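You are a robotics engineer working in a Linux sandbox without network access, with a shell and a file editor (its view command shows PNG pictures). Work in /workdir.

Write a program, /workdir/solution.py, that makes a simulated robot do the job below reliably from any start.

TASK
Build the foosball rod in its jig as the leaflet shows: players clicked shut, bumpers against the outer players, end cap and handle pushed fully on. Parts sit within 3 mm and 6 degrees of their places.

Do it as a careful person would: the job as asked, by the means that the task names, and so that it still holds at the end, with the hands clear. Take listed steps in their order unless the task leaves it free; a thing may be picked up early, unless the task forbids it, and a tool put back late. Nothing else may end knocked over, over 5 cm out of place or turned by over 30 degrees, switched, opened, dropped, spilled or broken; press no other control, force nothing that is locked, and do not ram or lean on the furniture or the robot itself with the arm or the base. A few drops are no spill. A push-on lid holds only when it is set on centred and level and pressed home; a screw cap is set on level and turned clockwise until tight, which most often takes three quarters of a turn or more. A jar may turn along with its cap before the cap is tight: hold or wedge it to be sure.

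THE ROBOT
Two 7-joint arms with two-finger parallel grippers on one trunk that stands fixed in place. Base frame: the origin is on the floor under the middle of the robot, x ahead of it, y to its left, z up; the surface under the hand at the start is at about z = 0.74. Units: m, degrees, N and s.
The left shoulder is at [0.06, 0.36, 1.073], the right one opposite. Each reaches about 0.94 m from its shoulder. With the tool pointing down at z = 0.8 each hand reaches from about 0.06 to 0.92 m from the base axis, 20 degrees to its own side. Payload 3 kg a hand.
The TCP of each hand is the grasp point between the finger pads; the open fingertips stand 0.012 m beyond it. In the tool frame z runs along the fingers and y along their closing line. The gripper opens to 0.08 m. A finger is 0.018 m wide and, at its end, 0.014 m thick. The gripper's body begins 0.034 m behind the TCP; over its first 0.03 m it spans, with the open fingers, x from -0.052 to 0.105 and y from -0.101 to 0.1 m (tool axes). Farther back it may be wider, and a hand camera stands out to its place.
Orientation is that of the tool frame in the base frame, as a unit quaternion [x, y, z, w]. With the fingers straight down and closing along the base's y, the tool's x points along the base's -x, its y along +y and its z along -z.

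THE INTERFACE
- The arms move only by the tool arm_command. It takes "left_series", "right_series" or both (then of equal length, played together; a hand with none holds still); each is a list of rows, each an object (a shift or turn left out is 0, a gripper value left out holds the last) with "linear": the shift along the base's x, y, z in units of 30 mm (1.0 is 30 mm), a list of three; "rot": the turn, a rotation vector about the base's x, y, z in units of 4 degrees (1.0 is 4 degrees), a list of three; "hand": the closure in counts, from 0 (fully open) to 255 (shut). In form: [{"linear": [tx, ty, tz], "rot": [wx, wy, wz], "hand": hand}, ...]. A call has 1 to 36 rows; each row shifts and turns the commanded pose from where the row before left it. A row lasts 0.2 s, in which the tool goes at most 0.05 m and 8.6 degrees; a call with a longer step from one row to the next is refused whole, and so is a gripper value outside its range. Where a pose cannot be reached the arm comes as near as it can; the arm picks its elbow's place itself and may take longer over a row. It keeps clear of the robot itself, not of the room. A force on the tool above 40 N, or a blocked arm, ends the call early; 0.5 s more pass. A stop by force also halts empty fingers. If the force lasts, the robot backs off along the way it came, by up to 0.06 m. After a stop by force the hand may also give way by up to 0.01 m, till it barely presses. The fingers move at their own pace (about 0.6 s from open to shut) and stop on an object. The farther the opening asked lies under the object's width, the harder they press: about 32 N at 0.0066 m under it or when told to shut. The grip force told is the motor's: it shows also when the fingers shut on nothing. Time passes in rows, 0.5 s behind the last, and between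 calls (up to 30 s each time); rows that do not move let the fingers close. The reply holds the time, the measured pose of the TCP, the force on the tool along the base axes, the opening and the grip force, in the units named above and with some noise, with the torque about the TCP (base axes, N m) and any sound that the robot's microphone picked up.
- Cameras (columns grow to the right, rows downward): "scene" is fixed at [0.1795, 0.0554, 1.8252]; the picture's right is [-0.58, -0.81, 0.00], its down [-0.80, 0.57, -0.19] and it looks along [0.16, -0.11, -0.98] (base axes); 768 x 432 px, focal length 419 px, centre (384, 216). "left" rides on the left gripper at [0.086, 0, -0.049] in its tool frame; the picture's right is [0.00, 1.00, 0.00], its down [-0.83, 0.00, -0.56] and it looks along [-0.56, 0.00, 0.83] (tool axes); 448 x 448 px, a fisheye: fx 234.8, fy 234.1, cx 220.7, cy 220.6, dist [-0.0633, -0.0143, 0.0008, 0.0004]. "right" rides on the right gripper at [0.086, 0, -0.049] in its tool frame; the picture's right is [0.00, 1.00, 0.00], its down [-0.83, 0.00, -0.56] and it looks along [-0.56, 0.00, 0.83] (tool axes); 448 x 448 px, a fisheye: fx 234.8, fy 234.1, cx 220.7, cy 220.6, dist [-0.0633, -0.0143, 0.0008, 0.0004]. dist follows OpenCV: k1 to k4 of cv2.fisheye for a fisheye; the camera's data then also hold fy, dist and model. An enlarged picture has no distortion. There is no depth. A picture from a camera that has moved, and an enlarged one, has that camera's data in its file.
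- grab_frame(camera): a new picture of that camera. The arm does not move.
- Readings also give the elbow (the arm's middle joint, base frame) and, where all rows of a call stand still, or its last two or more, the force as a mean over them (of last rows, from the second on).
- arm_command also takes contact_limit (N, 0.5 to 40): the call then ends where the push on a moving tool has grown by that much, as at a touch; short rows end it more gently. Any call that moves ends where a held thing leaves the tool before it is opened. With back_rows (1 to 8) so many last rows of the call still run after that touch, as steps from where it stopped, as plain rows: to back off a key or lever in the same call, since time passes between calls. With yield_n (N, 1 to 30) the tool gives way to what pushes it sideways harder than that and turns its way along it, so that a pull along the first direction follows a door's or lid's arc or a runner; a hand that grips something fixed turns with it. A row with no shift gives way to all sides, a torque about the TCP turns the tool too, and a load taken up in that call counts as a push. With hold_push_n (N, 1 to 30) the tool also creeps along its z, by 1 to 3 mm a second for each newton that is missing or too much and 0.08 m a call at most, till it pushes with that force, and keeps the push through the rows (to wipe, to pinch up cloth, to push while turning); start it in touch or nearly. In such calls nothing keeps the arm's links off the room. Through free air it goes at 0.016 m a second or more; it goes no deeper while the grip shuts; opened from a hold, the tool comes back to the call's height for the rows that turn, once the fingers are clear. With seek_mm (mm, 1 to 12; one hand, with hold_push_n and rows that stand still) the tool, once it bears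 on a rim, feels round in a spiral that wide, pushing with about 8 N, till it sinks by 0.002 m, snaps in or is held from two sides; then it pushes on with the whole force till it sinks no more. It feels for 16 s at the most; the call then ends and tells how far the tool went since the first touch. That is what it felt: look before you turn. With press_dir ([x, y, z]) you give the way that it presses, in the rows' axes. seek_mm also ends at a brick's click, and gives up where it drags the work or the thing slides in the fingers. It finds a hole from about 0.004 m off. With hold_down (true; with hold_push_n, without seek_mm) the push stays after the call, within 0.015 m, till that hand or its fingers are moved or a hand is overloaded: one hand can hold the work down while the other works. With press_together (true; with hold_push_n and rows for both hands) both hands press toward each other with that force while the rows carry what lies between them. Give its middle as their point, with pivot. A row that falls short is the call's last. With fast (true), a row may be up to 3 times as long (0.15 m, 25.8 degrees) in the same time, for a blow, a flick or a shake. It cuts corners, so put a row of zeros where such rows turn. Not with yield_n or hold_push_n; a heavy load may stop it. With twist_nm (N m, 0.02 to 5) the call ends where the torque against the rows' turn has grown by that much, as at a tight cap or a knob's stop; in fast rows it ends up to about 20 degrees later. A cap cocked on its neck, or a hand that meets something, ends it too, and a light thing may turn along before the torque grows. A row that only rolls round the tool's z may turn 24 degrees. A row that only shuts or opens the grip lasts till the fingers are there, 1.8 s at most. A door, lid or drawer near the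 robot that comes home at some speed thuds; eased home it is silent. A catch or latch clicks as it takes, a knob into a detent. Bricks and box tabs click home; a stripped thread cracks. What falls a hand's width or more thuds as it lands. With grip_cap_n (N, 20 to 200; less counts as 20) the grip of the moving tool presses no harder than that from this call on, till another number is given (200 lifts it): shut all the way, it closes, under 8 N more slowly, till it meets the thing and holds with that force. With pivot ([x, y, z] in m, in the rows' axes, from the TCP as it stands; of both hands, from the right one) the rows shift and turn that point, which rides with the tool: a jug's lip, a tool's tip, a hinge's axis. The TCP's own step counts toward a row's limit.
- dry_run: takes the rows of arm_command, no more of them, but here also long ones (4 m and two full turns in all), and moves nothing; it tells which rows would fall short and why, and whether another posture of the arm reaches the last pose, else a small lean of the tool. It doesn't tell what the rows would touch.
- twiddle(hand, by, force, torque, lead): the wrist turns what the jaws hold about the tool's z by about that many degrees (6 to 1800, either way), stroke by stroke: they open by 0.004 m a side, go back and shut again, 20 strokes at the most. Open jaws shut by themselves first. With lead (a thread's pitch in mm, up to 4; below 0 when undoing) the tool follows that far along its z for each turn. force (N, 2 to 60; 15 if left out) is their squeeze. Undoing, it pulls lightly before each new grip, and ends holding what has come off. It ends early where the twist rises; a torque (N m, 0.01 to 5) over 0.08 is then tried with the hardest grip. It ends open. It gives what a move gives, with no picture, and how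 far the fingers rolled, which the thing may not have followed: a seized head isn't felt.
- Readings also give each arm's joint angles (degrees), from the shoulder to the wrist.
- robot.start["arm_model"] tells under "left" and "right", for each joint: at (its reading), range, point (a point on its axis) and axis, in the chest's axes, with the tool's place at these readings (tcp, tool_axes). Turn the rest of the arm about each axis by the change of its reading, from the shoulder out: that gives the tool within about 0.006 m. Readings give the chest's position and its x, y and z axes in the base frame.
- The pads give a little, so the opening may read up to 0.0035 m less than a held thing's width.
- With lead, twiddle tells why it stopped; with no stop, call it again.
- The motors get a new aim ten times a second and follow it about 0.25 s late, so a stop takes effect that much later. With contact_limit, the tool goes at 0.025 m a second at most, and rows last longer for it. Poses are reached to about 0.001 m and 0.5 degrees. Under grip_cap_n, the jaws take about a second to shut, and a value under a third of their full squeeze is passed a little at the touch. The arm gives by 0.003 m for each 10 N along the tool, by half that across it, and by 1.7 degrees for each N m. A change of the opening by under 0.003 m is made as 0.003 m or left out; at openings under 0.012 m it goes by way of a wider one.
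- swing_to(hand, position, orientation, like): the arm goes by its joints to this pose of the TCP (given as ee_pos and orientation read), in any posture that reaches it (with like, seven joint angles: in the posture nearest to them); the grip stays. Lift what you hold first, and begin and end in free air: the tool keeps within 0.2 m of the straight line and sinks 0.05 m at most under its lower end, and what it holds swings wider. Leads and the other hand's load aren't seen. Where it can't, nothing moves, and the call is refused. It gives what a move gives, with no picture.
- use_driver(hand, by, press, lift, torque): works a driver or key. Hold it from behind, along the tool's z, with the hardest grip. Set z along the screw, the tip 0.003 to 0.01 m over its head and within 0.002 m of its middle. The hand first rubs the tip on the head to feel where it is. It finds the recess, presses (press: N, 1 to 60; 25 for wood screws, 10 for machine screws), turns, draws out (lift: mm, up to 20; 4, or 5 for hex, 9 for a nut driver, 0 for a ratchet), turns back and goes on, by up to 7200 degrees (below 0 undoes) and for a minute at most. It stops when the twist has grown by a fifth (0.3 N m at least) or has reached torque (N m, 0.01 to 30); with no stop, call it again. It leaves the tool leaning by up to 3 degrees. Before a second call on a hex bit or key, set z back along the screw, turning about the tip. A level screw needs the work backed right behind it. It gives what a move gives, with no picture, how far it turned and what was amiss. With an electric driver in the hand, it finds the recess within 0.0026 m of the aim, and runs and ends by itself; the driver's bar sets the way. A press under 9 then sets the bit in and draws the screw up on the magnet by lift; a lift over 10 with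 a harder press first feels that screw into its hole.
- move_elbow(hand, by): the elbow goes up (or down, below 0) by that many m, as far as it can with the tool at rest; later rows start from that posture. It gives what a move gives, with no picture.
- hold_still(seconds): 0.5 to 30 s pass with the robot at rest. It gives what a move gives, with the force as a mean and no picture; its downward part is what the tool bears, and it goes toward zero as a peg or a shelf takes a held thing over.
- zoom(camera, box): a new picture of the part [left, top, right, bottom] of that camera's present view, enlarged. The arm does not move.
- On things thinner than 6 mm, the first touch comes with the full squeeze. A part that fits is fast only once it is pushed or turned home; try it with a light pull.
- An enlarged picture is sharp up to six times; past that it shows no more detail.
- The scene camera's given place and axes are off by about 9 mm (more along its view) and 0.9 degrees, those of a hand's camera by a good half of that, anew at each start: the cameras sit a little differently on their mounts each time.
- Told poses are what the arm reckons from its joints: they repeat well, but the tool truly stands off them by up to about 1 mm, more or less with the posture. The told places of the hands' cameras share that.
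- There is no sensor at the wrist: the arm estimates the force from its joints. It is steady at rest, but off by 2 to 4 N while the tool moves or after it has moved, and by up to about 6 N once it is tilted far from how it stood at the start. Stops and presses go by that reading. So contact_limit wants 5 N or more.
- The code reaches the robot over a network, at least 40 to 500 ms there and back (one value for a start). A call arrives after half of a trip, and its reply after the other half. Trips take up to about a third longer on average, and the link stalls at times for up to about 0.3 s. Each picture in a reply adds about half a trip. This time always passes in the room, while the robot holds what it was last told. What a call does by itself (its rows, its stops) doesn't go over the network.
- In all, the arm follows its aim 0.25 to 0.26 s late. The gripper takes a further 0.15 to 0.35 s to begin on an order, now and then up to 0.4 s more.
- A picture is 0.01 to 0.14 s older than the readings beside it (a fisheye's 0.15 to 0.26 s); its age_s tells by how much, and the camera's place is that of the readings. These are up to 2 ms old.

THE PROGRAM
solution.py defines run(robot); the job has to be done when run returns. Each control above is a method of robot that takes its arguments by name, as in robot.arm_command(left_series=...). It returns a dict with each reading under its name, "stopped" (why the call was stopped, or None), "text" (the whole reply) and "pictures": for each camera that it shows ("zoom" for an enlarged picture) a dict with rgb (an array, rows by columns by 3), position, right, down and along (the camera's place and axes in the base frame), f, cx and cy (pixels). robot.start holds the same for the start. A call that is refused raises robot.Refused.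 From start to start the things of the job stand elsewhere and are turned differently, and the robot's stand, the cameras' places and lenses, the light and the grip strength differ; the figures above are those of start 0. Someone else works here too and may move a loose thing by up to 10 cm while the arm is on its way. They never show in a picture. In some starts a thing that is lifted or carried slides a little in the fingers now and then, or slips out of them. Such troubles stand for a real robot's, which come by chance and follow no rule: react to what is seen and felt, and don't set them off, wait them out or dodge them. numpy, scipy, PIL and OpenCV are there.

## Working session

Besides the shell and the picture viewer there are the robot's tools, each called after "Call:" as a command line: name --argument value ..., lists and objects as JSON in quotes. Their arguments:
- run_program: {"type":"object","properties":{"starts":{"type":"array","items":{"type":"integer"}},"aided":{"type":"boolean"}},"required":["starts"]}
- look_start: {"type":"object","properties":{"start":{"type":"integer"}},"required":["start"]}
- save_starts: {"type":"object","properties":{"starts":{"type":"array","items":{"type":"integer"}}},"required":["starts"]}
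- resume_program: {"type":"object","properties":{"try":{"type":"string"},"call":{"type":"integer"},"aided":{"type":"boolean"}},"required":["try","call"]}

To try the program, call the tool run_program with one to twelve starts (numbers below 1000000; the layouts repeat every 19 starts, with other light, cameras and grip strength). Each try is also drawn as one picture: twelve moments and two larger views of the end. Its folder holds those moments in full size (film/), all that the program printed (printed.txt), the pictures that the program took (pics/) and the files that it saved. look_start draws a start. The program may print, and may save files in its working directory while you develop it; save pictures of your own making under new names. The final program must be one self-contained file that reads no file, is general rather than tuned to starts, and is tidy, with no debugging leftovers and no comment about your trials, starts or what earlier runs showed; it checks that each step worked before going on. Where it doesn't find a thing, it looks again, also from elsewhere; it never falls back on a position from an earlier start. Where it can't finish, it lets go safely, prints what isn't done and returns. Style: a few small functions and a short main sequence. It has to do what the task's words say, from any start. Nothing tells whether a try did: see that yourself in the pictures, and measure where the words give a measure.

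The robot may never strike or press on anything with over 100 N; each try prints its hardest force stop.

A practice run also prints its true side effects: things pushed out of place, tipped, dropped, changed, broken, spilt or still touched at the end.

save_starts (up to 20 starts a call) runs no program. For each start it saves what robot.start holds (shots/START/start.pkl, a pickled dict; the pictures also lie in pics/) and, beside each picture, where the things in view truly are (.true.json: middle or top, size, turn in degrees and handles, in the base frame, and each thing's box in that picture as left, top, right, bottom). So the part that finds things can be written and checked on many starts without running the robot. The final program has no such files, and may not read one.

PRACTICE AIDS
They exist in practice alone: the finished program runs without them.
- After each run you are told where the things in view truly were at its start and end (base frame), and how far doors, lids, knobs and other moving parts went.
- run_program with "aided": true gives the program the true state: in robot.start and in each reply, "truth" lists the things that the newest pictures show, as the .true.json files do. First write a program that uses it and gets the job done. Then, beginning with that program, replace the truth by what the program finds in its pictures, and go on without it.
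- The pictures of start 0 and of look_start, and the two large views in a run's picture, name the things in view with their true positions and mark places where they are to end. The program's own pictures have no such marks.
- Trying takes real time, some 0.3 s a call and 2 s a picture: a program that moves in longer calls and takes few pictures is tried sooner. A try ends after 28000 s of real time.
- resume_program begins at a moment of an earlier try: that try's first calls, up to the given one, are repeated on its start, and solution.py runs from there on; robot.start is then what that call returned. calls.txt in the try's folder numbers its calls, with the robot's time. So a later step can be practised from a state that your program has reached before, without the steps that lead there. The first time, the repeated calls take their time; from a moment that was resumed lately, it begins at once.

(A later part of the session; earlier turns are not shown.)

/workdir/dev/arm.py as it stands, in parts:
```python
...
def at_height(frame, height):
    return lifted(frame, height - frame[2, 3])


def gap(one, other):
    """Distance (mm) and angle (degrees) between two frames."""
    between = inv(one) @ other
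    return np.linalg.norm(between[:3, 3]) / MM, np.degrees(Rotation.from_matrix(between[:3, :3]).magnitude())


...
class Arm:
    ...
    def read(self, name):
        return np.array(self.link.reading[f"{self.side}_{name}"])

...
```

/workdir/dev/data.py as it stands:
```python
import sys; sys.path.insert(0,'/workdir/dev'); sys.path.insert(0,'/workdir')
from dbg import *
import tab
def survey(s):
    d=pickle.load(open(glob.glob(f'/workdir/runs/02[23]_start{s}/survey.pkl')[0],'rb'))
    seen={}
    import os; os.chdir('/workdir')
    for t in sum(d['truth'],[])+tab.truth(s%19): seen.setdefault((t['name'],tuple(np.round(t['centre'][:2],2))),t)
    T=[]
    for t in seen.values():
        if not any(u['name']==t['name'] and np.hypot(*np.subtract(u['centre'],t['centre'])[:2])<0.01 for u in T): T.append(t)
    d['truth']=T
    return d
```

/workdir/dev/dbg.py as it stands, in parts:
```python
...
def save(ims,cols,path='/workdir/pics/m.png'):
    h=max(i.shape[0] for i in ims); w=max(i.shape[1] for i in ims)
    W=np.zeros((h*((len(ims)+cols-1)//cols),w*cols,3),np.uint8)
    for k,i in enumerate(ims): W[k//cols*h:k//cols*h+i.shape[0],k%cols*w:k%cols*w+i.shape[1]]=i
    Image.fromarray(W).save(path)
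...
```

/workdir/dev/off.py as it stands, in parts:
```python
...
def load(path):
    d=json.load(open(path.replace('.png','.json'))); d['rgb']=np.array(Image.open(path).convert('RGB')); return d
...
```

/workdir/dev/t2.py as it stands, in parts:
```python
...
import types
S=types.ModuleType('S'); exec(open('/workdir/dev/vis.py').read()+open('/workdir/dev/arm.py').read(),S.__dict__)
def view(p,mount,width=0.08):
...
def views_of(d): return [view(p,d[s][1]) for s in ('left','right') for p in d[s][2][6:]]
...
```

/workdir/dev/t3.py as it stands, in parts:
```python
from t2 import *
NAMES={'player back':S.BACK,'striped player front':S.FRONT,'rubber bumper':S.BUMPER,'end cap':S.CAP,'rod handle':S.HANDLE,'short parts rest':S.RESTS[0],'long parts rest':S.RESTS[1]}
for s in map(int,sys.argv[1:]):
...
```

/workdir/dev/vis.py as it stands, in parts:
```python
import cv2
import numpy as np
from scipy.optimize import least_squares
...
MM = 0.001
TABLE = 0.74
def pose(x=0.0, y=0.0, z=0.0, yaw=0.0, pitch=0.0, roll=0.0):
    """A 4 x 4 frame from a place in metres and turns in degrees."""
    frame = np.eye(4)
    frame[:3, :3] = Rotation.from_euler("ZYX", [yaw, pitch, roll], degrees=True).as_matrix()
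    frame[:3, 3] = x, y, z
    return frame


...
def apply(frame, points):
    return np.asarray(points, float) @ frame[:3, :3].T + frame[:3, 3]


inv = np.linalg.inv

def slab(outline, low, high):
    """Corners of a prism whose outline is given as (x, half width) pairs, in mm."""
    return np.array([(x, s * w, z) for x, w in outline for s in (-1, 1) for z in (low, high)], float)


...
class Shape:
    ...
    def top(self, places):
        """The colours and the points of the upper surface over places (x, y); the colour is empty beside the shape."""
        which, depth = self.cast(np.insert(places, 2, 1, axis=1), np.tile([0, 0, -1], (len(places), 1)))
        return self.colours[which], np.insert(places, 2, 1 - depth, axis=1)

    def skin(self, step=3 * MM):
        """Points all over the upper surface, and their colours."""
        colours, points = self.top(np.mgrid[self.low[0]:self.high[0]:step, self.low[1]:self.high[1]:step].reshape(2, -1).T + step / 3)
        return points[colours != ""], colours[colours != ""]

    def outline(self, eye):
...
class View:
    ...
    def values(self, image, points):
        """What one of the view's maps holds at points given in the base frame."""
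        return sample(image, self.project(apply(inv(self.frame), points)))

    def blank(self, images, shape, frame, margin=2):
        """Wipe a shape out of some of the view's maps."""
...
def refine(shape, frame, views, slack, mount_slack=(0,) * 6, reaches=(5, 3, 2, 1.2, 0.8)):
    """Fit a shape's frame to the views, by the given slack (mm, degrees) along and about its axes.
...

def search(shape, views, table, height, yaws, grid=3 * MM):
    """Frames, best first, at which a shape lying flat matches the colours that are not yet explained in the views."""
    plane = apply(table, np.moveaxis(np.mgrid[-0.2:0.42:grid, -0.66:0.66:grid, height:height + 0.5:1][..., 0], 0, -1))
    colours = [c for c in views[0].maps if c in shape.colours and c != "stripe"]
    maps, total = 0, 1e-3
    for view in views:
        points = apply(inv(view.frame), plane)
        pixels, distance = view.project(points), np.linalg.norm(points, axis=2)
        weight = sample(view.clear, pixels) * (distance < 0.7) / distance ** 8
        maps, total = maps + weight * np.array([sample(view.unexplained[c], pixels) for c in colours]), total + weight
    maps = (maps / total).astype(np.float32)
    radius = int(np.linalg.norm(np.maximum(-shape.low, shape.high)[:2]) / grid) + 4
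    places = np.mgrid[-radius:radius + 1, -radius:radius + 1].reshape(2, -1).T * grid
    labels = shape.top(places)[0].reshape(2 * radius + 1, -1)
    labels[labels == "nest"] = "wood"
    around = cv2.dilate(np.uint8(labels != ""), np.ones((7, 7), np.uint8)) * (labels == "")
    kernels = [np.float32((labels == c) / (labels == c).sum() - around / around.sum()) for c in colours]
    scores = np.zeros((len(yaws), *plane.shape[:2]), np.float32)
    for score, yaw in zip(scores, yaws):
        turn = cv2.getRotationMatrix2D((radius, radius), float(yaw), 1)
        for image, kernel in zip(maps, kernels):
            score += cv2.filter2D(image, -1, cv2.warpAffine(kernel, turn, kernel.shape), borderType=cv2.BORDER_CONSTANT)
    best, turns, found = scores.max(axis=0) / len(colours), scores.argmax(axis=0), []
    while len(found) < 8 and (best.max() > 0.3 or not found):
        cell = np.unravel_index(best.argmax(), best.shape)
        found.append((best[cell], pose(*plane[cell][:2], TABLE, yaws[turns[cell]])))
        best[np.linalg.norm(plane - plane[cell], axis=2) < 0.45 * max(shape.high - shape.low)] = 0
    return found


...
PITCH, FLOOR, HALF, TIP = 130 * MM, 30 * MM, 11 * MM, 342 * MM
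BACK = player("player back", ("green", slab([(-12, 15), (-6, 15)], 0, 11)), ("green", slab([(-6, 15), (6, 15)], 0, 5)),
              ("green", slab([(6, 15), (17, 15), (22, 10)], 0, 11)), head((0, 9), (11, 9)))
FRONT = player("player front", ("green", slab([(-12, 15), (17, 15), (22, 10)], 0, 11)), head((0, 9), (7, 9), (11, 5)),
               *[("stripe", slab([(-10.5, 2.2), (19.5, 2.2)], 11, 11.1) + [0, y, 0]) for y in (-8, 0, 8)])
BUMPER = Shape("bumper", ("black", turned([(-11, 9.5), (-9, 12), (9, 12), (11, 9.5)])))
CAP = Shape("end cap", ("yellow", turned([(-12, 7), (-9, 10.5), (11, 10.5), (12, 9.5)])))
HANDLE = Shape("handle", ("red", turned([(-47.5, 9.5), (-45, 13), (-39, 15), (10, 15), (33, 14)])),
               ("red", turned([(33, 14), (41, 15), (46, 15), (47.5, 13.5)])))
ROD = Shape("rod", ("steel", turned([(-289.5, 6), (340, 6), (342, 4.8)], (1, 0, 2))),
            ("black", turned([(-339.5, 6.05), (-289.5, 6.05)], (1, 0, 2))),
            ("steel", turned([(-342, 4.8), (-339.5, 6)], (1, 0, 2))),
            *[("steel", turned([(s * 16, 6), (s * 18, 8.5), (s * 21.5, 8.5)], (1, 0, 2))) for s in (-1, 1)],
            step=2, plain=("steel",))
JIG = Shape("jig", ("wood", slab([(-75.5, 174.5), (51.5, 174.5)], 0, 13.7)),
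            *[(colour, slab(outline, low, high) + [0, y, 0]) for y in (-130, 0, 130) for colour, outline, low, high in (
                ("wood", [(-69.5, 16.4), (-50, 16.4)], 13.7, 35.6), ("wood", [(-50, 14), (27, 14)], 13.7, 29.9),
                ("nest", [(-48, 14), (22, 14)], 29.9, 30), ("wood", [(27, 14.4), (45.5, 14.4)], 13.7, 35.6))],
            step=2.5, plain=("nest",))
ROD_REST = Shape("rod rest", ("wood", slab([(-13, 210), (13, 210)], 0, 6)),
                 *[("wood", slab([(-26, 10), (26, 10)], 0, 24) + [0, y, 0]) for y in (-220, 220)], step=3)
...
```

```bash
cd /workdir && python - <<'E'
s=open('dev/vis.py').read()
s=s.replace('''import cv2
import numpy''','''from functools import cached_property

import cv2
import numpy''')
s=s.replace('''    def skin(self, step=3 * MM):
        """Points all over the upper surface, and their colours."""
        colours, points = self.top(np.mgrid[self.low[0]:self.high[0]:step, self.low[1]:self.high[1]:step].reshape(2, -1).T + step / 3)
        return points[colours != ""], colours[colours != ""]
''','''    @cached_property
    def skin(self):
        """Points all over the upper surface, and their colours."""
        colours, points = self.top(grid(self.low[:2] + 0.3 * MM, self.high[:2], 1.5 * MM))
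        return points[colours != ""], colours[colours != ""]
''')
s=s.replace('''def slab(''','''def grid(low, high, step):
    """Places (x, y) all over a rectangle."""
    return np.mgrid[low[0]:high[0]:step, low[1]:high[1]:step].reshape(2, -1).T


def slab(''')
s=s.replace('''def search(shape, views, table, height, yaws, grid=3 * MM):''','''def search(shape, views, table, height, yaws, step=3 * MM):''')
s=s.replace("np.mgrid[-0.2:0.42:grid, -0.66:0.66:grid, height","np.mgrid[-0.2:0.42:step, -0.66:0.66:step, height")
s=s.replace("[:2]) / grid) + 4","[:2]) / step) + 4").replace(".reshape(2, -1).T * grid",".reshape(2, -1).T * step")
s=s.replace("while len(found) < 8 and","while len(found) < 12 and")
open('dev/vis.py','w').write(s)
E
cat > dev/bench.py <<'E'


class Thing:
    """A shape at a place."""

    def __init__(self, shape, frame):
        self.shape, self.frame, self.failures = shape, frame, 0

    @property
    def points(self):
        return apply(self.frame, self.shape.skin[0])

    def range(self, view):
        return np.linalg.norm((view.frame - self.frame)[:3, 3])

    def visible(self, view):
        return view.values(view.clear, self.points).mean()

    def shows(self, view, colour, maps):
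        """How well the parts of the thing that have this colour show it in one of the view's sets of maps."""
        points = self.points[self.shape.skin[1] == colour]
        clear = view.values(view.clear, points)
        return (view.values(maps[colour], points) * clear).sum() / (clear.sum() + 5)

    def wipe(self, views):
        """Mark the thing as explained."""
        for view in views:
            colours = ["wood"] if "wood" in self.shape.colours else view.maps
            view.blank([view.unexplained[colour] for colour in colours], self.shape, self.frame, 3)


class Bench:
    """The map of the table: the fixed things, the loose parts, and the parts that are built in."""

    def __init__(self, jig):
        self.jig, self.fixed, self.loose, self.built = jig, [Thing(JIG, jig)], [], []

    def rested(self, shape, frame):
        """The frame raised to where the shape lies on what is under its middle."""
        tops = [TABLE + thing.shape.top(apply(inv(thing.frame), frame[None, :3, 3])[:, :2])[1][0, 2] for thing in self.fixed]
        return at_height(frame, max(TABLE, *tops) - shape.low[2])

    def fit(self, shape, frame, views):
        """The part that lies at about this frame, and the share of its borders that the best views confirm."""
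        thing = Thing(shape, self.rested(shape, frame))
        views = sorted(views, key=lambda view: -thing.visible(view) ** 2 / thing.range(view))[:2]
        if shape is FRONT and thing.shows(views[0], "stripe", views[0].maps) < 0.2:
            thing.shape = BACK
        if shape not in (BACK, FRONT):
            known = [old.frame[:2, 0] for old in self.loose if old.shape is shape and gap(old.frame, frame)[0] < 120]
            if frame[:2, 0] @ (known[-1] if known else (self.jig - frame)[:2, 3]) < 0:
                thing.frame = thing.frame @ pose(yaw=180)
        thing.frame, share, _ = refine(thing.shape, thing.frame, views, (5, 5, 0, 0, 0, 10))
        return thing, share, views[0]

    def observe(self, views):
        """Bring the map of the loose parts up to date."""
        for thing in self.fixed + self.built:
            thing.wipe(views)
        for thing in list(self.loose):
            if any(thing.range(view) < 0.3 and thing.visible(view) > 0.7
                   and thing.shows(view, TELLTALE[thing.shape], view.maps) < 0.3 for view in views):
                self.loose.remove(thing)
        for shape, height, yaws in ((FRONT, 9, range(0, 360, 10)), (HANDLE, 19, range(0, 180, 10)),
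                                    (CAP, 14, range(0, 180, 15)), (BUMPER, 16, range(0, 180, 15))):
            for score, frame in search(shape, views, self.jig, height * MM, yaws):
                thing, share, view = self.fit(shape, frame, views)
                LOG(thing, score, share, view)
                if share > 0.4 and thing.shows(view, TELLTALE[thing.shape], view.unexplained) > 0.5:
                    thing.wipe(views)
                    self.note(thing, thing.range(view) < 0.3)

    def note(self, thing, close):
        for old in self.loose:
            if TELLTALE[old.shape] == TELLTALE[thing.shape] and gap(old.frame, thing.frame)[0] < 20:
                if close:
                    old.shape, old.frame = thing.shape, thing.frame
                return
        self.loose.append(thing)


TELLTALE = {BACK: "green", FRONT: "green", BUMPER: "black", CAP: "yellow", HANDLE: "red"}
E
cat > dev/t4.py <<'E'
from t2 import *
exec(open('/workdir/dev/bench.py').read(),S.__dict__)
NAMES={'player back':S.BACK,'striped player front':S.FRONT,'rubber bumper':S.BUMPER,'end cap':S.CAP,'rod handle':S.HANDLE}
def err(th,d):
    c=S.apply(th.frame,[-0.012*(th.shape in (S.FRONT,S.BACK)),0,0])
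    near=min([t for t in d['truth'] if t['name'] in NAMES and S.TELLTALE[NAMES[t['name']]]==S.TELLTALE[th.shape]],key=lambda t:np.hypot(*(t['centre']-c)[:2]))
    return np.hypot(*(near['centre']-c)[:2])*1000,(six(th.frame)[3]-near['yaw']+90)%180-90,near
rows=[]
for s in range(19,38):
    if s==22: continue
    d=survey(s); V=views_of(d); jig=d['right'][0]; t0=time.time()
    T={t['name']:t for t in d['truth']}
    B=S.Bench(jig)
    L=T['rod rest']; R=S.pose(*L['centre'][:2],0.74,L['yaw']+90); B.fixed+=[S.Thing(S.ROD_REST,R),S.Thing(S.ROD,R@S.pose(z=0.028))]
    for n,sh in zip(('short parts rest','long parts rest'),S.RESTS): B.fixed.append(S.Thing(sh,S.pose(*T[n]['centre'][:2],0.74,T[n]['yaw'])))
    def LOG(th,score,share,view):
        e,a,near=err(th,d)
        st=S.Thing(S.FRONT,th.frame).shows(view,'stripe',view.maps)
        rows.append((s,th.shape.name,e,a,near['name'],score,share,th.shows(view,S.TELLTALE[th.shape],view.unexplained),st,th.range(view),th.visible(view)))
    S.LOG=LOG
    B.observe(V)
    good=[th for th in B.loose if err(th,d)[0]<8 and NAMES[err(th,d)[2]['name']] is th.shape]
    print(s,len(B.loose),len(good),'missing',[(t['name'],np.round(np.subtract(t['centre'],jig[:3,3])[:2],2)) for t in d['truth'] if t['name'] in NAMES and not any(err(th,d)[2] is t for th in good)],'false',[(th.shape.name,six(S.inv(jig)@th.frame)[:2]) for th in B.loose if th not in good],round(time.time()-t0,1))
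pickle.dump(rows,open('/tmp/rows.pkl','wb'))
for n in ('player back','player front','bumper','end cap','handle'):
    for ok in (1,0):
        A=np.array([[r[2],abs(r[3]),*r[5:]] for r in rows if r[1]==n and (r[2]<8)==ok])
        if len(A): print(n,ok,len(A),'e a score share shows stripe range vis\n',np.round(np.percentile(A,[0,10,50,90,100],axis=0),2))
E
cd dev && python t4.py
```

```text
19 12 10 missing [] false [('handle', array([-56.14, 666.01])), ('handle', array([ -1.24, 665.43]))] 1.6
20 9 9 missing [('striped player front', array([-0.16, -0.12]))] false [] 1.4
21 9 9 missing [('striped player front', array([-0.1 , -0.32]))] false [] 1.4
23 13 10 missing [] false [('handle', array([-202.  ,  451.68])), ('handle', array([-205.03,  244.14])), ('handle', array([-38.34, 666.88]))] 1.6
24 13 10 missing [] false [('handle', array([-205.58,  465.45])), ('handle', array([ 65.36, 664.96])), ('handle', array([-49.78, 666.28]))] 1.6
25 11 10 missing [] false [('handle', array([-53.95, 666.69]))] 1.5
26 14 10 missing [] false [('handle', array([ 64.79, 658.15])), ('handle', array([-207.2,  431.3])), ('handle', array([-54.69, 666.91])), ('handle', array([-206.61,  541.99]))] 1.6
27 12 10 missing [] false [('handle', array([-55.06, 666.66])), ('handle', array([-205.69,  488.31]))] 1.6
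28 12 9 missing [('striped player front', array([-0.14, -0.04]))] false [('handle', array([ 59.02, 661.72])), ('handle', array([-54.32, 666.08])), ('handle', array([-206.67,  478.59]))] 1.5
29 13 10 missing [] false [('handle', array([ 63.29, 665.6 ])), ('handle', array([-52.64, 666.27])), ('handle', array([-206.99,  457.34]))] 1.5
30 9 8 missing [('striped player front', array([-0.07, -0.27])), ('striped player front', array([ 0.26, -0.25]))] false [('bumper', array([ 204.97, -243.28]))] 1.3
31 10 9 missing [('striped player front', array([ 0.23, -0.3 ]))] false [('handle', array([-55.95, 666.67]))] 1.4
32 11 9 missing [('striped player front', array([-0.14, -0.31]))] false [('handle', array([ 11.49, 663.93])), ('handle', array([-207.28,  444.4 ]))] 1.4
33 10 9 missing [('striped player front', array([ 0.17, -0.29]))] false [('handle', array([-55.14, 667.41]))] 1.4
34 10 9 missing [('striped player front', array([-0.14, -0.06]))] false [('handle', array([ 60.73, 666.2 ]))] 1.5
35 13 10 missing [] false [('handle', array([-207.17,  482.42])), ('handle', array([ 63.46, 665.96])), ('handle', array([-47.92, 666.54]))] 1.5
36 12 10 missing [] false [('handle', array([-50.75, 665.62])), ('handle', array([ 20.45, 664.78]))] 1.3
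37 10 9 missing [('player back', array([0.17, 0.36]))] false [('handle', array([ 22.35, 665.64]))] 1.4
player back 1 53 e a score share shows stripe range vis
 [[ 0.08 88.37  0.49  0.52  0.5   0.    0.3   1.  ]
 [ 0.52 89.11  0.57  0.63  0.77  0.    0.32  1.  ]
 [ 1.13 89.65  0.72  0.8   0.89  0.    0.34  1.  ]
 [ 2.58 89.91  0.79  0.84  0.92  0.    0.36  1.  ]
 [ 5.38 89.97  0.83  0.86  0.93  0.    0.39  1.  ]]
player back 0 88 e a score share shows stripe range vis
 [[ 44.44   0.56   0.41   0.04   0.     0.     0.29   0.98]
 [ 68.77   7.05   0.43   0.08   0.     0.     0.3    1.  ]
 [125.33  48.83   0.43   0.11   0.     0.     0.31   1.  ]
 [203.32  83.57   0.46   0.18   0.     0.02   0.34   1.  ]
 [538.95  89.41   0.56   0.25   0.15   0.22   0.59   1.  ]]
player front 1 53 e a score share shows stripe range vis
 [[ 0.11 82.75  0.44  0.38  0.32  0.69  0.3   0.98]
 [ 0.5  89.3   0.52  0.52  0.48  0.9   0.31  1.  ]
 [ 1.09 89.72  0.59  0.63  0.58  0.94  0.33  1.  ]
 [ 2.46 89.96  0.65  0.77  0.67  0.95  0.36  1.  ]
 [ 5.4  90.    0.71  0.86  0.76  0.96  0.43  1.  ]]
player front 0 22 e a score share shows stripe range vis
 [[ 73.5    7.92   0.42   0.05   0.     0.3    0.29   1.  ]
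 [ 92.6   16.55   0.43   0.08   0.     0.36   0.3    1.  ]
 [125.38  49.68   0.43   0.11   0.     0.63   0.32   1.  ]
 [166.93  87.08   0.44   0.13   0.     0.74   0.34   1.  ]
 [207.86  89.88   0.45   0.14   0.     0.86   0.35   1.  ]]
bumper 1 65 e a score share shows stripe range vis
 [[ 0.11  0.02  0.34  0.29  0.    0.02  0.28  1.  ]
 [ 0.46  0.76  0.38  0.46  0.    0.11  0.28  1.  ]
 [ 1.17 59.05  0.71  0.87  0.86  0.22  0.29  1.  ]
 [ 4.63 89.09  0.81  0.99  0.95  0.27  0.3   1.  ]
 [ 7.89 89.55  0.85  1.    0.96  0.36  0.33  1.  ]]
bumper 0 151 e a score share shows stripe range vis
 [[  8.92   0.32   0.34   0.04   0.08   0.     0.28   1.  ]
 [401.54   2.13   0.39   0.17   0.59   0.01   0.53   1.  ]
 [470.34   7.64   0.46   0.24   0.78   0.16   0.59   1.  ]
 [526.71  33.96   0.58   0.34   0.92   0.29   0.62   1.  ]
 [574.16  89.9    0.71   0.55   0.98   0.4    0.65   1.  ]]
end cap 1 41 e a score share shows stripe range vis
 [[ 0.42  0.13  0.3   0.35  0.    0.64  0.29  1.  ]
 [ 1.53  9.33  0.31  0.38  0.    0.71  0.3   1.  ]
 [ 3.48 79.39  0.36  0.57  0.    0.81  0.31  1.  ]
 [ 5.88 88.23  0.82  0.78  0.78  0.92  0.32  1.  ]
 [ 7.52 89.65  0.86  0.95  0.83  0.95  0.34  1.  ]]
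end cap 0 4 e a score share shows stripe range vis
 [[13.57 83.41  0.31  0.09  0.    0.75  0.3   1.  ]
 [13.91 83.51  0.31  0.1   0.    0.75  0.31  1.  ]
 [14.98 85.22  0.33  0.14  0.    0.77  0.31  1.  ]
 [15.33 86.94  0.35  0.23  0.    0.8   0.31  1.  ]
 [15.35 87.05  0.36  0.26  0.    0.81  0.31  1.  ]]
handle 1 18 e a score share shows stripe range vis
 [[0.27 0.23 0.7  0.7  0.85 0.8  0.29 1.  ]
 [0.49 0.74 0.72 0.82 0.87 0.92 0.29 1.  ]
 [1.26 1.18 0.77 0.86 0.92 0.97 0.31 1.  ]
 [2.17 1.76 0.8  0.9  0.94 0.97 0.32 1.  ]
 [2.33 2.4  0.8  0.97 0.95 0.97 0.34 1.  ]]
handle 0 140 e a score share shows stripe range vis
 [[  30.91    0.      0.3     0.      0.      0.19    0.28    0.66]
 [  35.82    1.01    0.31    0.01    0.      0.34    0.3     1.  ]
 [ 965.1    13.31    0.34    0.36    0.69    0.78    0.36    1.  ]
 [1040.47   86.04    0.4     0.48    0.98    0.96    0.39    1.  ]
 [1073.34   89.97    0.53    0.59    0.99    0.97    0.61    1.  ]]
```

```bash
cd /workdir && python - <<'E'
s=open('dev/vis.py').read()
s=s.replace("np.mgrid[-0.2:0.42:step, -0.66:0.66:step, height","np.mgrid[-0.19:0.42:step, -0.645:0.645:step, height")
s=s.replace("(distance < 0.7)","(distance < 0.55)")
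open('dev/vis.py','w').write(s)
s=open('dev/bench.py').read()
s=s.replace('''view.maps) < 0.3 for''','''view.maps) < 0.2 for''')
s=s.replace('''        for shape, height, yaws in ((FRONT, 9, range(0, 360, 10)), (HANDLE, 19, range(0, 180, 10)),
                                    (CAP, 14, range(0, 180, 15)), (BUMPER, 16, range(0, 180, 15))):
''','''        for shape, height, yaws, least in ((FRONT, 9, range(0, 360, 10), 0.33), (HANDLE, 19, range(0, 180, 10), 0.55),
                                           (CAP, 14, range(0, 180, 15), 0.5), (BUMPER, 16, range(0, 180, 15), 0.55)):
''')
s=s.replace("share > 0.4 and thing.shows(view, TELLTALE[thing.shape], view.unexplained) > 0.5","share > least and thing.shows(view, TELLTALE[thing.shape], view.unexplained) > 0.28")
s=s.replace("views[0].maps) < 0.2:","views[0].maps) < 0.35:")
open('dev/bench.py','w').write(s)
E
cd dev && python t4.py | head -19; cat hand.py | head -40
```

```text
19 10 10 missing [] false [] 1.2
20 9 9 missing [('striped player front', array([-0.16, -0.12]))] false [] 1.2
21 10 10 missing [] false [] 1.2
23 10 10 missing [] false [] 1.1
24 10 10 missing [] false [] 1.2
25 10 10 missing [] false [] 1.2
26 10 10 missing [] false [] 1.1
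27 10 10 missing [] false [] 1.2
28 10 10 missing [] false [] 1.1
29 10 10 missing [] false [] 1.2
30 10 10 missing [] false [] 1.1
31 10 10 missing [] false [] 1.2
32 10 10 missing [] false [] 1.2
33 10 10 missing [] false [] 1.2
34 10 10 missing [] false [] 1.2
35 10 10 missing [] false [] 1.2
36 10 10 missing [] false [] 1.3
37 9 9 missing [('player back', array([0.17, 0.36]))] false [] 1.3
player back 1 53 e a score share shows stripe range vis
from off import *
import pickle
from PIL import ImageDraw
T,M,d=pickle.load(open('cal0.pkl','rb'))
fx={h:np.r_[M[h][:3,3],Rot.from_matrix(M[h][:3,:3]).as_rotvec()] for h in M}
fs=sorted(glob.glob('/workdir/runs/007_start0/pics/*zoom.png'))
def side(f,s,x0,x1,z0,z1):
    v=V(load(f),fx['left']); Z,X=np.meshgrid(np.arange(z1*s,z0*s,-1)/s/1000,np.arange(x0*s,x1*s)/s/1000,indexing='ij')
    im=Image.fromarray(v.warp(np.stack([0.45+X,-0.12+0*X,1.05+Z],-1))); d=ImageDraw.Draw(im)
    for u in range(x0,x1,10): d.line([((u-x0)*s,0),((u-x0)*s,999)],fill=(255,0,0) if u%50==0 else (255,170,170)); d.text(((u-x0)*s+1,0),str(u),fill=(0,0,255)) if u%20==0 else 0
    for u in range(z0,z1,10): d.line([(0,(z1-u)*s),(1999,(z1-u)*s)],fill=(255,0,0) if u%50==0 else (255,170,170)); d.text((0,(z1-u)*s),str(u),fill=(0,0,255))
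    return np.array(im)
from dbg import save
save([side(fs[0],3,-120,120,-20,130),side(fs[3],3,-140,100,-20,130),side(fs[1],6,-60,60,-20,55),side(fs[2],6,-60,60,-20,55)],2)
```

```bash
cd /workdir/dev && python - <<'E'
from t2 import *
rows=pickle.load(open('/tmp/rows.pkl','rb'))
for r in rows:
    if r[0] in (20,37) and 'player' in r[1]: print(r[0],r[1],*np.round(r[2:4],1),*np.round(r[5:],2))
d=survey(20); V=views_of(d); ims=[v.lens['rgb'][::-1,::-1] for v in (V[1],V[4])]
d=survey(37); V=views_of(d); ims+=[v.lens['rgb'][::-1,::-1] for v in (V[0],V[2])]
save(ims,4)
E
```

```text
20 player back 0.5 -89.6 0.74 0.79 0.89 0.0 0.36 1.0
20 player back 0.6 89.6 0.68 0.78 0.77 0.0 0.37 1.0
20 player back 0.7 -89.9 0.63 0.78 0.83 0.0 0.33 1.0
20 player front 0.3 -89.9 0.61 0.64 0.55 0.94 0.33 1.0
20 player front 0.5 89.8 0.58 0.67 0.64 0.94 0.34 1.0
20 player back 162.8 -9.3 0.44 0.11 0.0 0.0 0.34 1.0
20 player back 144.2 -73.8 0.43 0.12 0.0 0.0 0.31 1.0
20 player back 180.8 20.4 0.43 0.11 0.0 0.0 0.33 1.0
20 player front 142.6 89.9 0.43 0.11 0.0 0.48 0.32 1.0
20 player back 145.2 -26.6 0.43 0.09 0.0 0.0 0.31 1.0
20 player back 111.9 61.1 0.43 0.1 0.0 0.0 0.32 1.0
20 player back 184.0 20.2 0.42 0.1 0.0 0.0 0.33 1.0
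37 player back 0.9 -89.8 0.76 0.82 0.92 0.0 0.33 1.0
37 player front 1.2 -89.9 0.64 0.68 0.58 0.94 0.33 1.0
37 player front 1.9 -90.0 0.59 0.65 0.52 0.9 0.36 1.0
37 player back 1.9 -89.7 0.58 0.83 0.67 0.0 0.36 1.0
37 player front 1.4 89.6 0.53 0.72 0.61 0.95 0.32 1.0
37 player front 142.1 -46.4 0.44 0.13 0.0 0.64 0.29 1.0
37 player back 87.4 13.6 0.43 0.11 0.0 0.0 0.3 1.0
37 player back 152.1 6.5 0.43 0.09 0.0 0.0 0.3 1.0
37 player back 71.4 -46.6 0.43 0.15 0.0 0.0 0.34 1.0
37 player back 129.6 41.9 0.42 0.07 0.0 0.0 0.31 1.0
37 player front 127.0 33.8 0.42 0.05 0.0 0.41 0.32 1.0
37 player back 86.9 -88.9 0.42 0.1 0.0 0.0 0.32 0.91
```

View /workdir/pics/m.png

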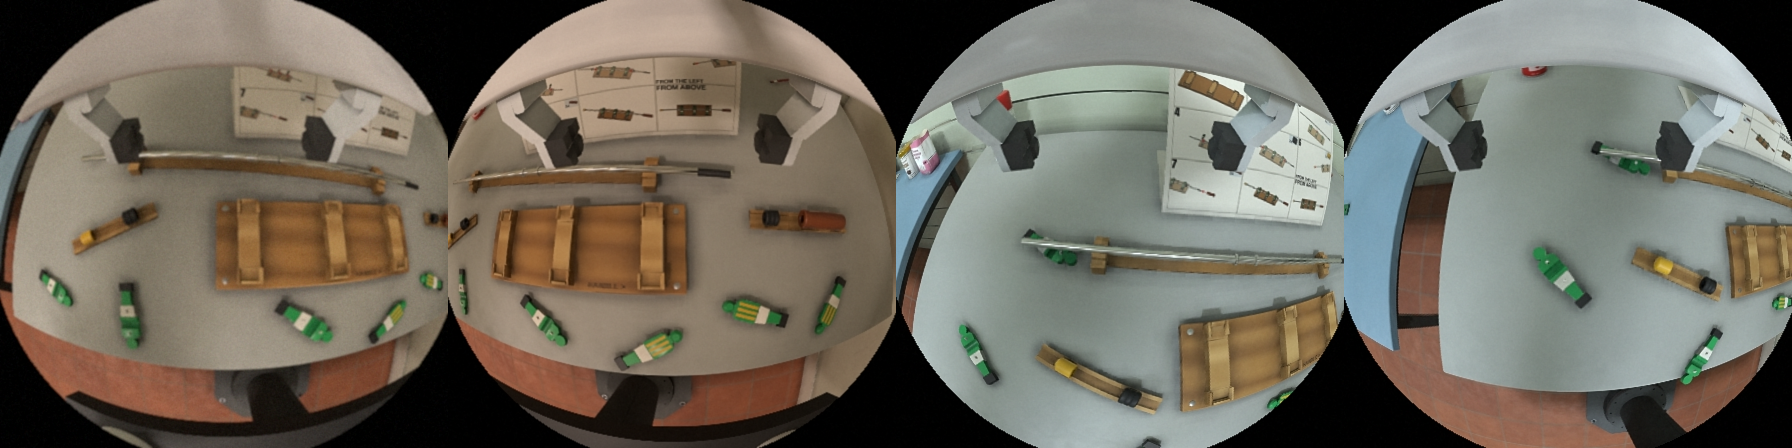

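```bash
cd /workdir && python - <<'E'
s=open('dev/vis.py').read()
s=s.replace('''    kernels = [np.float32((labels == c) / (labels == c).sum() - around / around.sum()) for c in colours]
''','''    weights = np.sqrt([(labels == c).sum() for c in colours])
    kernels = [np.float32(((labels == c) / w ** 2 - around / around.sum()) * w / weights.sum()) for c, w in zip(colours, weights)]
''')
s=s.replace("scores.max(axis=0) / len(colours),","scores.max(axis=0),").replace("best.max() > 0.3 or","best.max() > 0.25 or")
open('dev/vis.py','w').write(s)
s=open('dev/bench.py').read()
s=s.replace('''            colours = ["wood"] if "wood" in self.shape.colours else view.maps
            view.blank([view.unexplained[colour] for colour in colours], self.shape, self.frame, 3)
''','''            colours = ["wood"] if "wood" in self.shape.colours else view.maps
            view.blank([view.unexplained[colour] for colour in colours], self.shape, self.frame, 3)
            if self.shape is ROD:
                view.blank([view.clear], ROD, self.frame, 1)
''')
s=s.replace('''            if any(thing.range(view) < 0.3 and thing.visible(view) > 0.7''','''            if any(thing.range(view) < 0.3 and thing.visible(view) > 0.6''')
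open('dev/bench.py','w').write(s)
E
cd dev && python t4.py | head -19; python - <<'E'
import pickle,numpy as np
rows=pickle.load(open('/tmp/rows.pkl','rb'))
for r in rows:
    if r[0] in (37,33,29) and 'player' in r[1]: print(r[0],r[1],*np.round(r[2:4],1),*np.round(r[5:],2))
E
```

```text
19 10 10 missing [] false [] 1.3
20 10 10 missing [] false [] 1.2
21 10 10 missing [] false [] 1.3
23 10 10 missing [] false [] 1.2
24 10 10 missing [] false [] 1.3
25 10 10 missing [] false [] 1.3
26 10 10 missing [] false [] 1.2
27 10 10 missing [] false [] 1.3
28 10 10 missing [] false [] 1.3
29 10 10 missing [] false [] 1.3
30 10 10 missing [] false [] 1.3
31 10 10 missing [] false [] 1.3
32 10 10 missing [] false [] 1.3
33 10 10 missing [] false [] 1.3
34 10 10 missing [] false [] 1.3
35 10 10 missing [] false [] 1.2
36 10 10 missing [] false [] 1.2
37 10 10 missing [] false [] 1.2
player back 1 54 e a score share shows stripe range vis
29 player back 0.8 -89.9 0.77 0.91 0.89 0.0 0.35 0.93
29 player back 0.5 90.0 0.74 0.85 0.93 0.0 0.37 1.0
29 player back 0.8 89.8 0.65 0.79 0.89 0.0 0.34 1.0
29 player front 0.1 -89.9 0.59 0.71 0.63 0.95 0.32 1.0
29 player front 0.2 -89.7 0.54 0.66 0.58 0.94 0.36 1.0
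29 player front 0.5 -89.5 0.46 0.74 0.57 0.93 0.33 1.0
29 player back 213.1 85.6 0.3 0.13 0.0 0.0 0.32 1.0
29 player back 139.7 87.5 0.29 0.1 0.0 0.0 0.3 1.0
29 player front 155.1 -12.6 0.29 0.12 0.0 0.69 0.3 1.0
29 player back 189.8 37.6 0.29 0.09 0.0 0.0 0.31 1.0
29 player front 168.9 64.8 0.29 0.14 0.0 0.89 0.3 1.0
29 player back 155.2 -55.0 0.29 0.06 0.0 0.04 0.32 1.0
33 player back 1.0 89.9 0.77 0.79 0.9 0.0 0.34 1.0
33 player back 3.4 89.2 0.74 0.6 0.89 0.0 0.35 1.0
33 player front 0.5 89.7 0.58 0.58 0.51 0.95 0.35 1.0
33 player front 1.4 89.9 0.54 0.59 0.44 0.94 0.36 0.84
33 player back 2.4 -89.8 0.53 0.71 0.73 0.0 0.37 0.75
33 player front 1.1 -90.0 0.51 0.58 0.55 0.95 0.32 1.0
33 player back 52.3 17.0 0.36 0.1 0.0 0.0 0.36 1.0
33 player front 128.4 -81.1 0.29 0.13 0.0 0.7 0.31 1.0
33 player back 214.9 -34.6 0.29 0.08 0.0 0.0 0.35 1.0
33 player back 136.6 68.9 0.29 0.09 0.0 0.0 0.3 1.0
33 player back 162.5 76.4 0.29 0.09 0.0 0.12 0.31 1.0
33 player back 195.7 73.7 0.29 0.13 0.0 0.0 0.31 1.0
37 player back 0.9 -89.8 0.76 0.82 0.92 0.0 0.33 1.0
37 player front 1.2 -89.9 0.61 0.68 0.58 0.94 0.33 1.0
37 player front 1.9 -90.0 0.57 0.65 0.52 0.9 0.36 1.0
37 player back 1.9 -89.7 0.56 0.83 0.67 0.0 0.36 1.0
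37 player front 1.4 89.6 0.5 0.72 0.61 0.95 0.32 1.0
37 player back 0.8 -89.5 0.38 0.71 0.59 0.0 0.37 0.51
37 player back 32.5 33.9 0.33 0.18 0.0 0.0 0.33 1.0
37 player back 71.8 -46.7 0.32 0.15 0.0 0.0 0.34 1.0
37 player back 67.0 -74.9 0.32 0.21 0.0 0.0 0.32 1.0
37 player back 64.4 -65.3 0.32 0.19 0.0 0.0 0.33 1.0
37 player back 71.0 -12.0 0.31 0.12 0.0 0.0 0.3 1.0
37 player front 142.1 -46.4 0.29 0.13 0.0 0.64 0.29 1.0
```

```bash
cd /workdir && grep -h -E "^(set|press|above|down|held|gripped|rod)" runs/013_start0/printed.txt | cut -c1-260 | tail -32; cat runs/*/printed.txt | grep -o -E "(stopped|the call|contact|force)[^\[']{10,90}" | sed 's/[0-9.]\+/N/g' | sort | uniq -c | sort -rn | head; tail -5 runs/013_start0/calls.txt | cut -c1-300; cat dev/exp10.py | head -40
```

```text
set        t=133.9 l [ 512.7  -149.5   785.6    -0.12    0.69   -0.23] F [0.9, -2.3, 0.6] T [0.22, 0.02, 0.03] w 0.0295 32.4 stopped in row 6 (left hand): the force on the tool changed by as much 
gripped    t=152.8 l [539.   281.4  755.1  178.74  -0.34   0.23] F [1.0, -1.6, 1.7] T [0.24, -0.04, -0.04] w 0.0295 31.6  
held [ -2.16  -0.24 -15.29  -0.25   0.34  -0.23] [ -2.43   0.43 -15.3    0.69  -0.62  -0.38] 0.7201101584627106 jig [ 509.93 -149.39  739.82   -0.02    0.      0.  ] 0.4855235213843206
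set        t=165.1 l [513.   -19.9  785.5   -0.69   0.69   0.34] F [0.8, 0.0, 1.5] T [0.14, -0.02, 0.09] w 0.0295 31.6 stopped in row 5 (left hand): the force on the tool changed by as much 
rod [ 625.57 -129.66  768.      3.47    0.      0.  ] 0.7150940806058023
rod [ 624.33 -126.35  768.      3.35    0.      0.  ] 0.622730872828893
rod [ 624.65 -126.14  767.22    3.32    0.      0.  ] 0.6606756883872219
gripped    t=187.2 l [608.5  154.   770.3  -86.51  -0.32  -0.01] F [-0.1, -0.9, -0.5] T [0.19, -0.01, -0.21] w 0.0112 31.8  
gripped    t=187.2 r [ 640.7  -406.    771.     93.24   -0.31   -0.33] F [2.2, -0.3, -3.4] T [-0.11, 0.13, -0.08] w 0.0112 32.2  
above      t=191.6 l [510.   130.   801.   -90.16  -0.    -0.16] F [-0.7, -0.8, -0.2] T [0.18, -0.11, 0.39] w 0.0112 31.5  
above      t=191.6 r [ 509.3  -431.    800.4    90.16   -0.49   -0.16] F [0.8, 0.1, -1.2] T [0.0, 0.08, -0.07] w 0.0112 31.6  
rod [ 510.44 -151.42  797.86    0.03   -0.      0.14] 0.46506545940768573
rod [ 509.59 -150.47  797.48   -0.17   -0.     -0.01] 0.4420303623634944
rod [ 509.53 -151.34  798.27   -0.16    0.      0.08] 0.44691935725630993
down       t=194.4 l [509.5  130.   784.1  -90.16  -0.08  -0.24] F [0.5, 0.5, -0.1] T [0.12, 0.06, 0.04] w 0.0112 31.4  
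down       t=194.4 r [ 509.8  -431.1   785.     90.16   -0.32   -0.  ] F [-1.1, -2.5, -2.2] T [-0.02, -0.18, -0.01] w 0.0112 32.2  
rod [ 509.73 -149.54  777.33   -0.     -0.     -0.01] 0.6896152032451098
gripped    t=213.2 r [ 411.6  -347.5   755.3    10.78   -0.12    0.1 ] F [0.4, -2.8, -1.5] T [0.18, 0.08, -0.07] w 0.0295 32.0  
held [-18.28  -0.55 -15.16   0.25   0.12  -0.1 ] [-16.3    0.17 -14.68   0.63  -0.73  -0.23] 0.8235010693227388 jig [ 509.46 -150.22  740.87    0.14    0.      0.  ] 0.5477553559847118
above      t=219.1 r [525.8  -20.2  804.3   -0.34   0.8    0.11] F [0.5, -0.4, -1.4] T [-0.05, -0.05, -0.13] w 0.0295 31.6  
set        t=220.8 r [526.5  -20.1  797.1   -0.34   0.8    0.23] F [1.7, 1.4, 5.4] T [-0.14, 0.19, -0.07] w 0.0295 32.1  
press      t=228.8 r [507.7  -19.4  804.     0.11   0.    -0.11] F [-7.3, -4.5, 25.3] T [-0.18, 0.02, -0.05] w 0.0 18.8  ['heard: snap']
gripped    t=243.9 r [ 397.2  -405.2   755.3    22.15   -0.2    -0.16] F [0.3, -2.0, -2.3] T [0.26, -0.09, -0.06] w 0.0295 32.0  
held [-18.49  -0.02 -15.23   0.31   0.2    0.16] [-19.07  -0.18 -15.35   1.51  -0.35   0.03] 0.8082029098736083 jig [ 509.66 -149.41  740.59    0.08    0.      0.  ] 0.4555258404491154
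above      t=250.8 r [ 528.5  -149.3   804.8    -1.37    0.58    0.22] F [-0.2, -1.9, -1.9] T [0.19, -0.03, -0.03] w 0.0295 31.6  
set        t=252.8 r [ 528.7  -149.3   797.5    -1.38    0.23   -0.12] F [0.6, 0.3, 0.9] T [-0.08, -0.11, -0.01] w 0.0295 31.7 stopped in row 6 (right hand): the force on the tool changed by as muc 
press      t=261.2 r [ 507.6  -150.    804.3    -0.11    0.      0.  ] F [-0.8, -0.7, 1.1] T [-0.07, 0.04, -0.03] w 0.0 24.7 stopped in row 13 (right hand): the force on the tool changed by as mu ['heard: snap']
gripped    t=276.6 r [ 457.   -588.7   755.2   -71.45   -0.29   -0.21] F [1.0, -0.7, -2.9] T [0.14, 0.0, 0.02] w 0.0293 31.7  
held [-17.9   -0.03 -14.96  -0.02   0.13   0.19] [-18.35   0.48 -14.71   0.47  -0.81   0.1 ] 0.8265345350428277 jig [ 509.01 -149.28  740.16   -0.08    0.      0.  ] 0.4951305208909257
above      t=285.5 r [ 527.2  -280.    803.7    -0.34    0.92   -0.  ] F [0.5, 0.8, -0.5] T [-0.17, -0.07, -0.06] w 0.0293 31.2  
set        t=287.3 r [ 528.   -279.9   797.     -0.34    0.92   -0.  ] F [-0.9, 0.1, 0.6] T [0.07, -0.21, -0.07] w 0.0293 31.9 stopped in row 6 (right hand): the force on the tool changed by as muc 
press      t=295.4 r [ 507.3  -280.3   804.1     0.11    0.11    0.11] F [-0.3, 0.5, 1.1] T [-0.07, -0.05, 0.05] w 0.0 24.8 stopped in row 13 (right hand): the force on the tool changed by as mu ['heard: snap']
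      8 stopped in row N (left hand): the force on the tool changed by as much 
      6 stopped in row N (left hand): the force on the tool changed by as much as was asked; the commande
      4 stopped in row N (right hand): the force on the tool changed by as muc 
      2 stopped in row N (right hand): the force on the tool changed by as mu 
      1 stopped in row N (left hand): the force on the tool passed its limit a 
231 291.0 s grab_frame
232 292.0 s arm_command
233 295.4 s arm_command
234 296.4 s arm_command
235 296.5 s grab_frame


def run(robot):
    link, left, right, jig = setup(robot)
    left.move(pose(0.45, 0.4, 1.0))
    right.move(gaze((0.712, -0.222, 0.785), 0.17, -7, -29)); show(right)
    right.look()
    for box in ([120, 120, 320, 320], [120, 180, 200, 260], [160, 180, 240, 260], [200, 180, 280, 260], [240, 180, 320, 260]):
        robot.zoom(camera="right", box=box)
    right.move(pose(0.45, -0.5, 1.0))
    T = pose(0.516, 0.203, 0.756 + 0.0045, 95)
    pick(left, T, 0.037, 0.02)
    left.look()
    robot.zoom(camera="left", box=[170, 260, 270, 360])
    robot.zoom(camera="left", box=[185, 275, 255, 345])
    T = pose(0.543, -0.48, 0.76 + 0.0045, -80) @ pose(-0.035)
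    pick(right, T, 0.046, 0.02)
    right.look()
    robot.zoom(camera="right", box=[150, 240, 290, 380])
```

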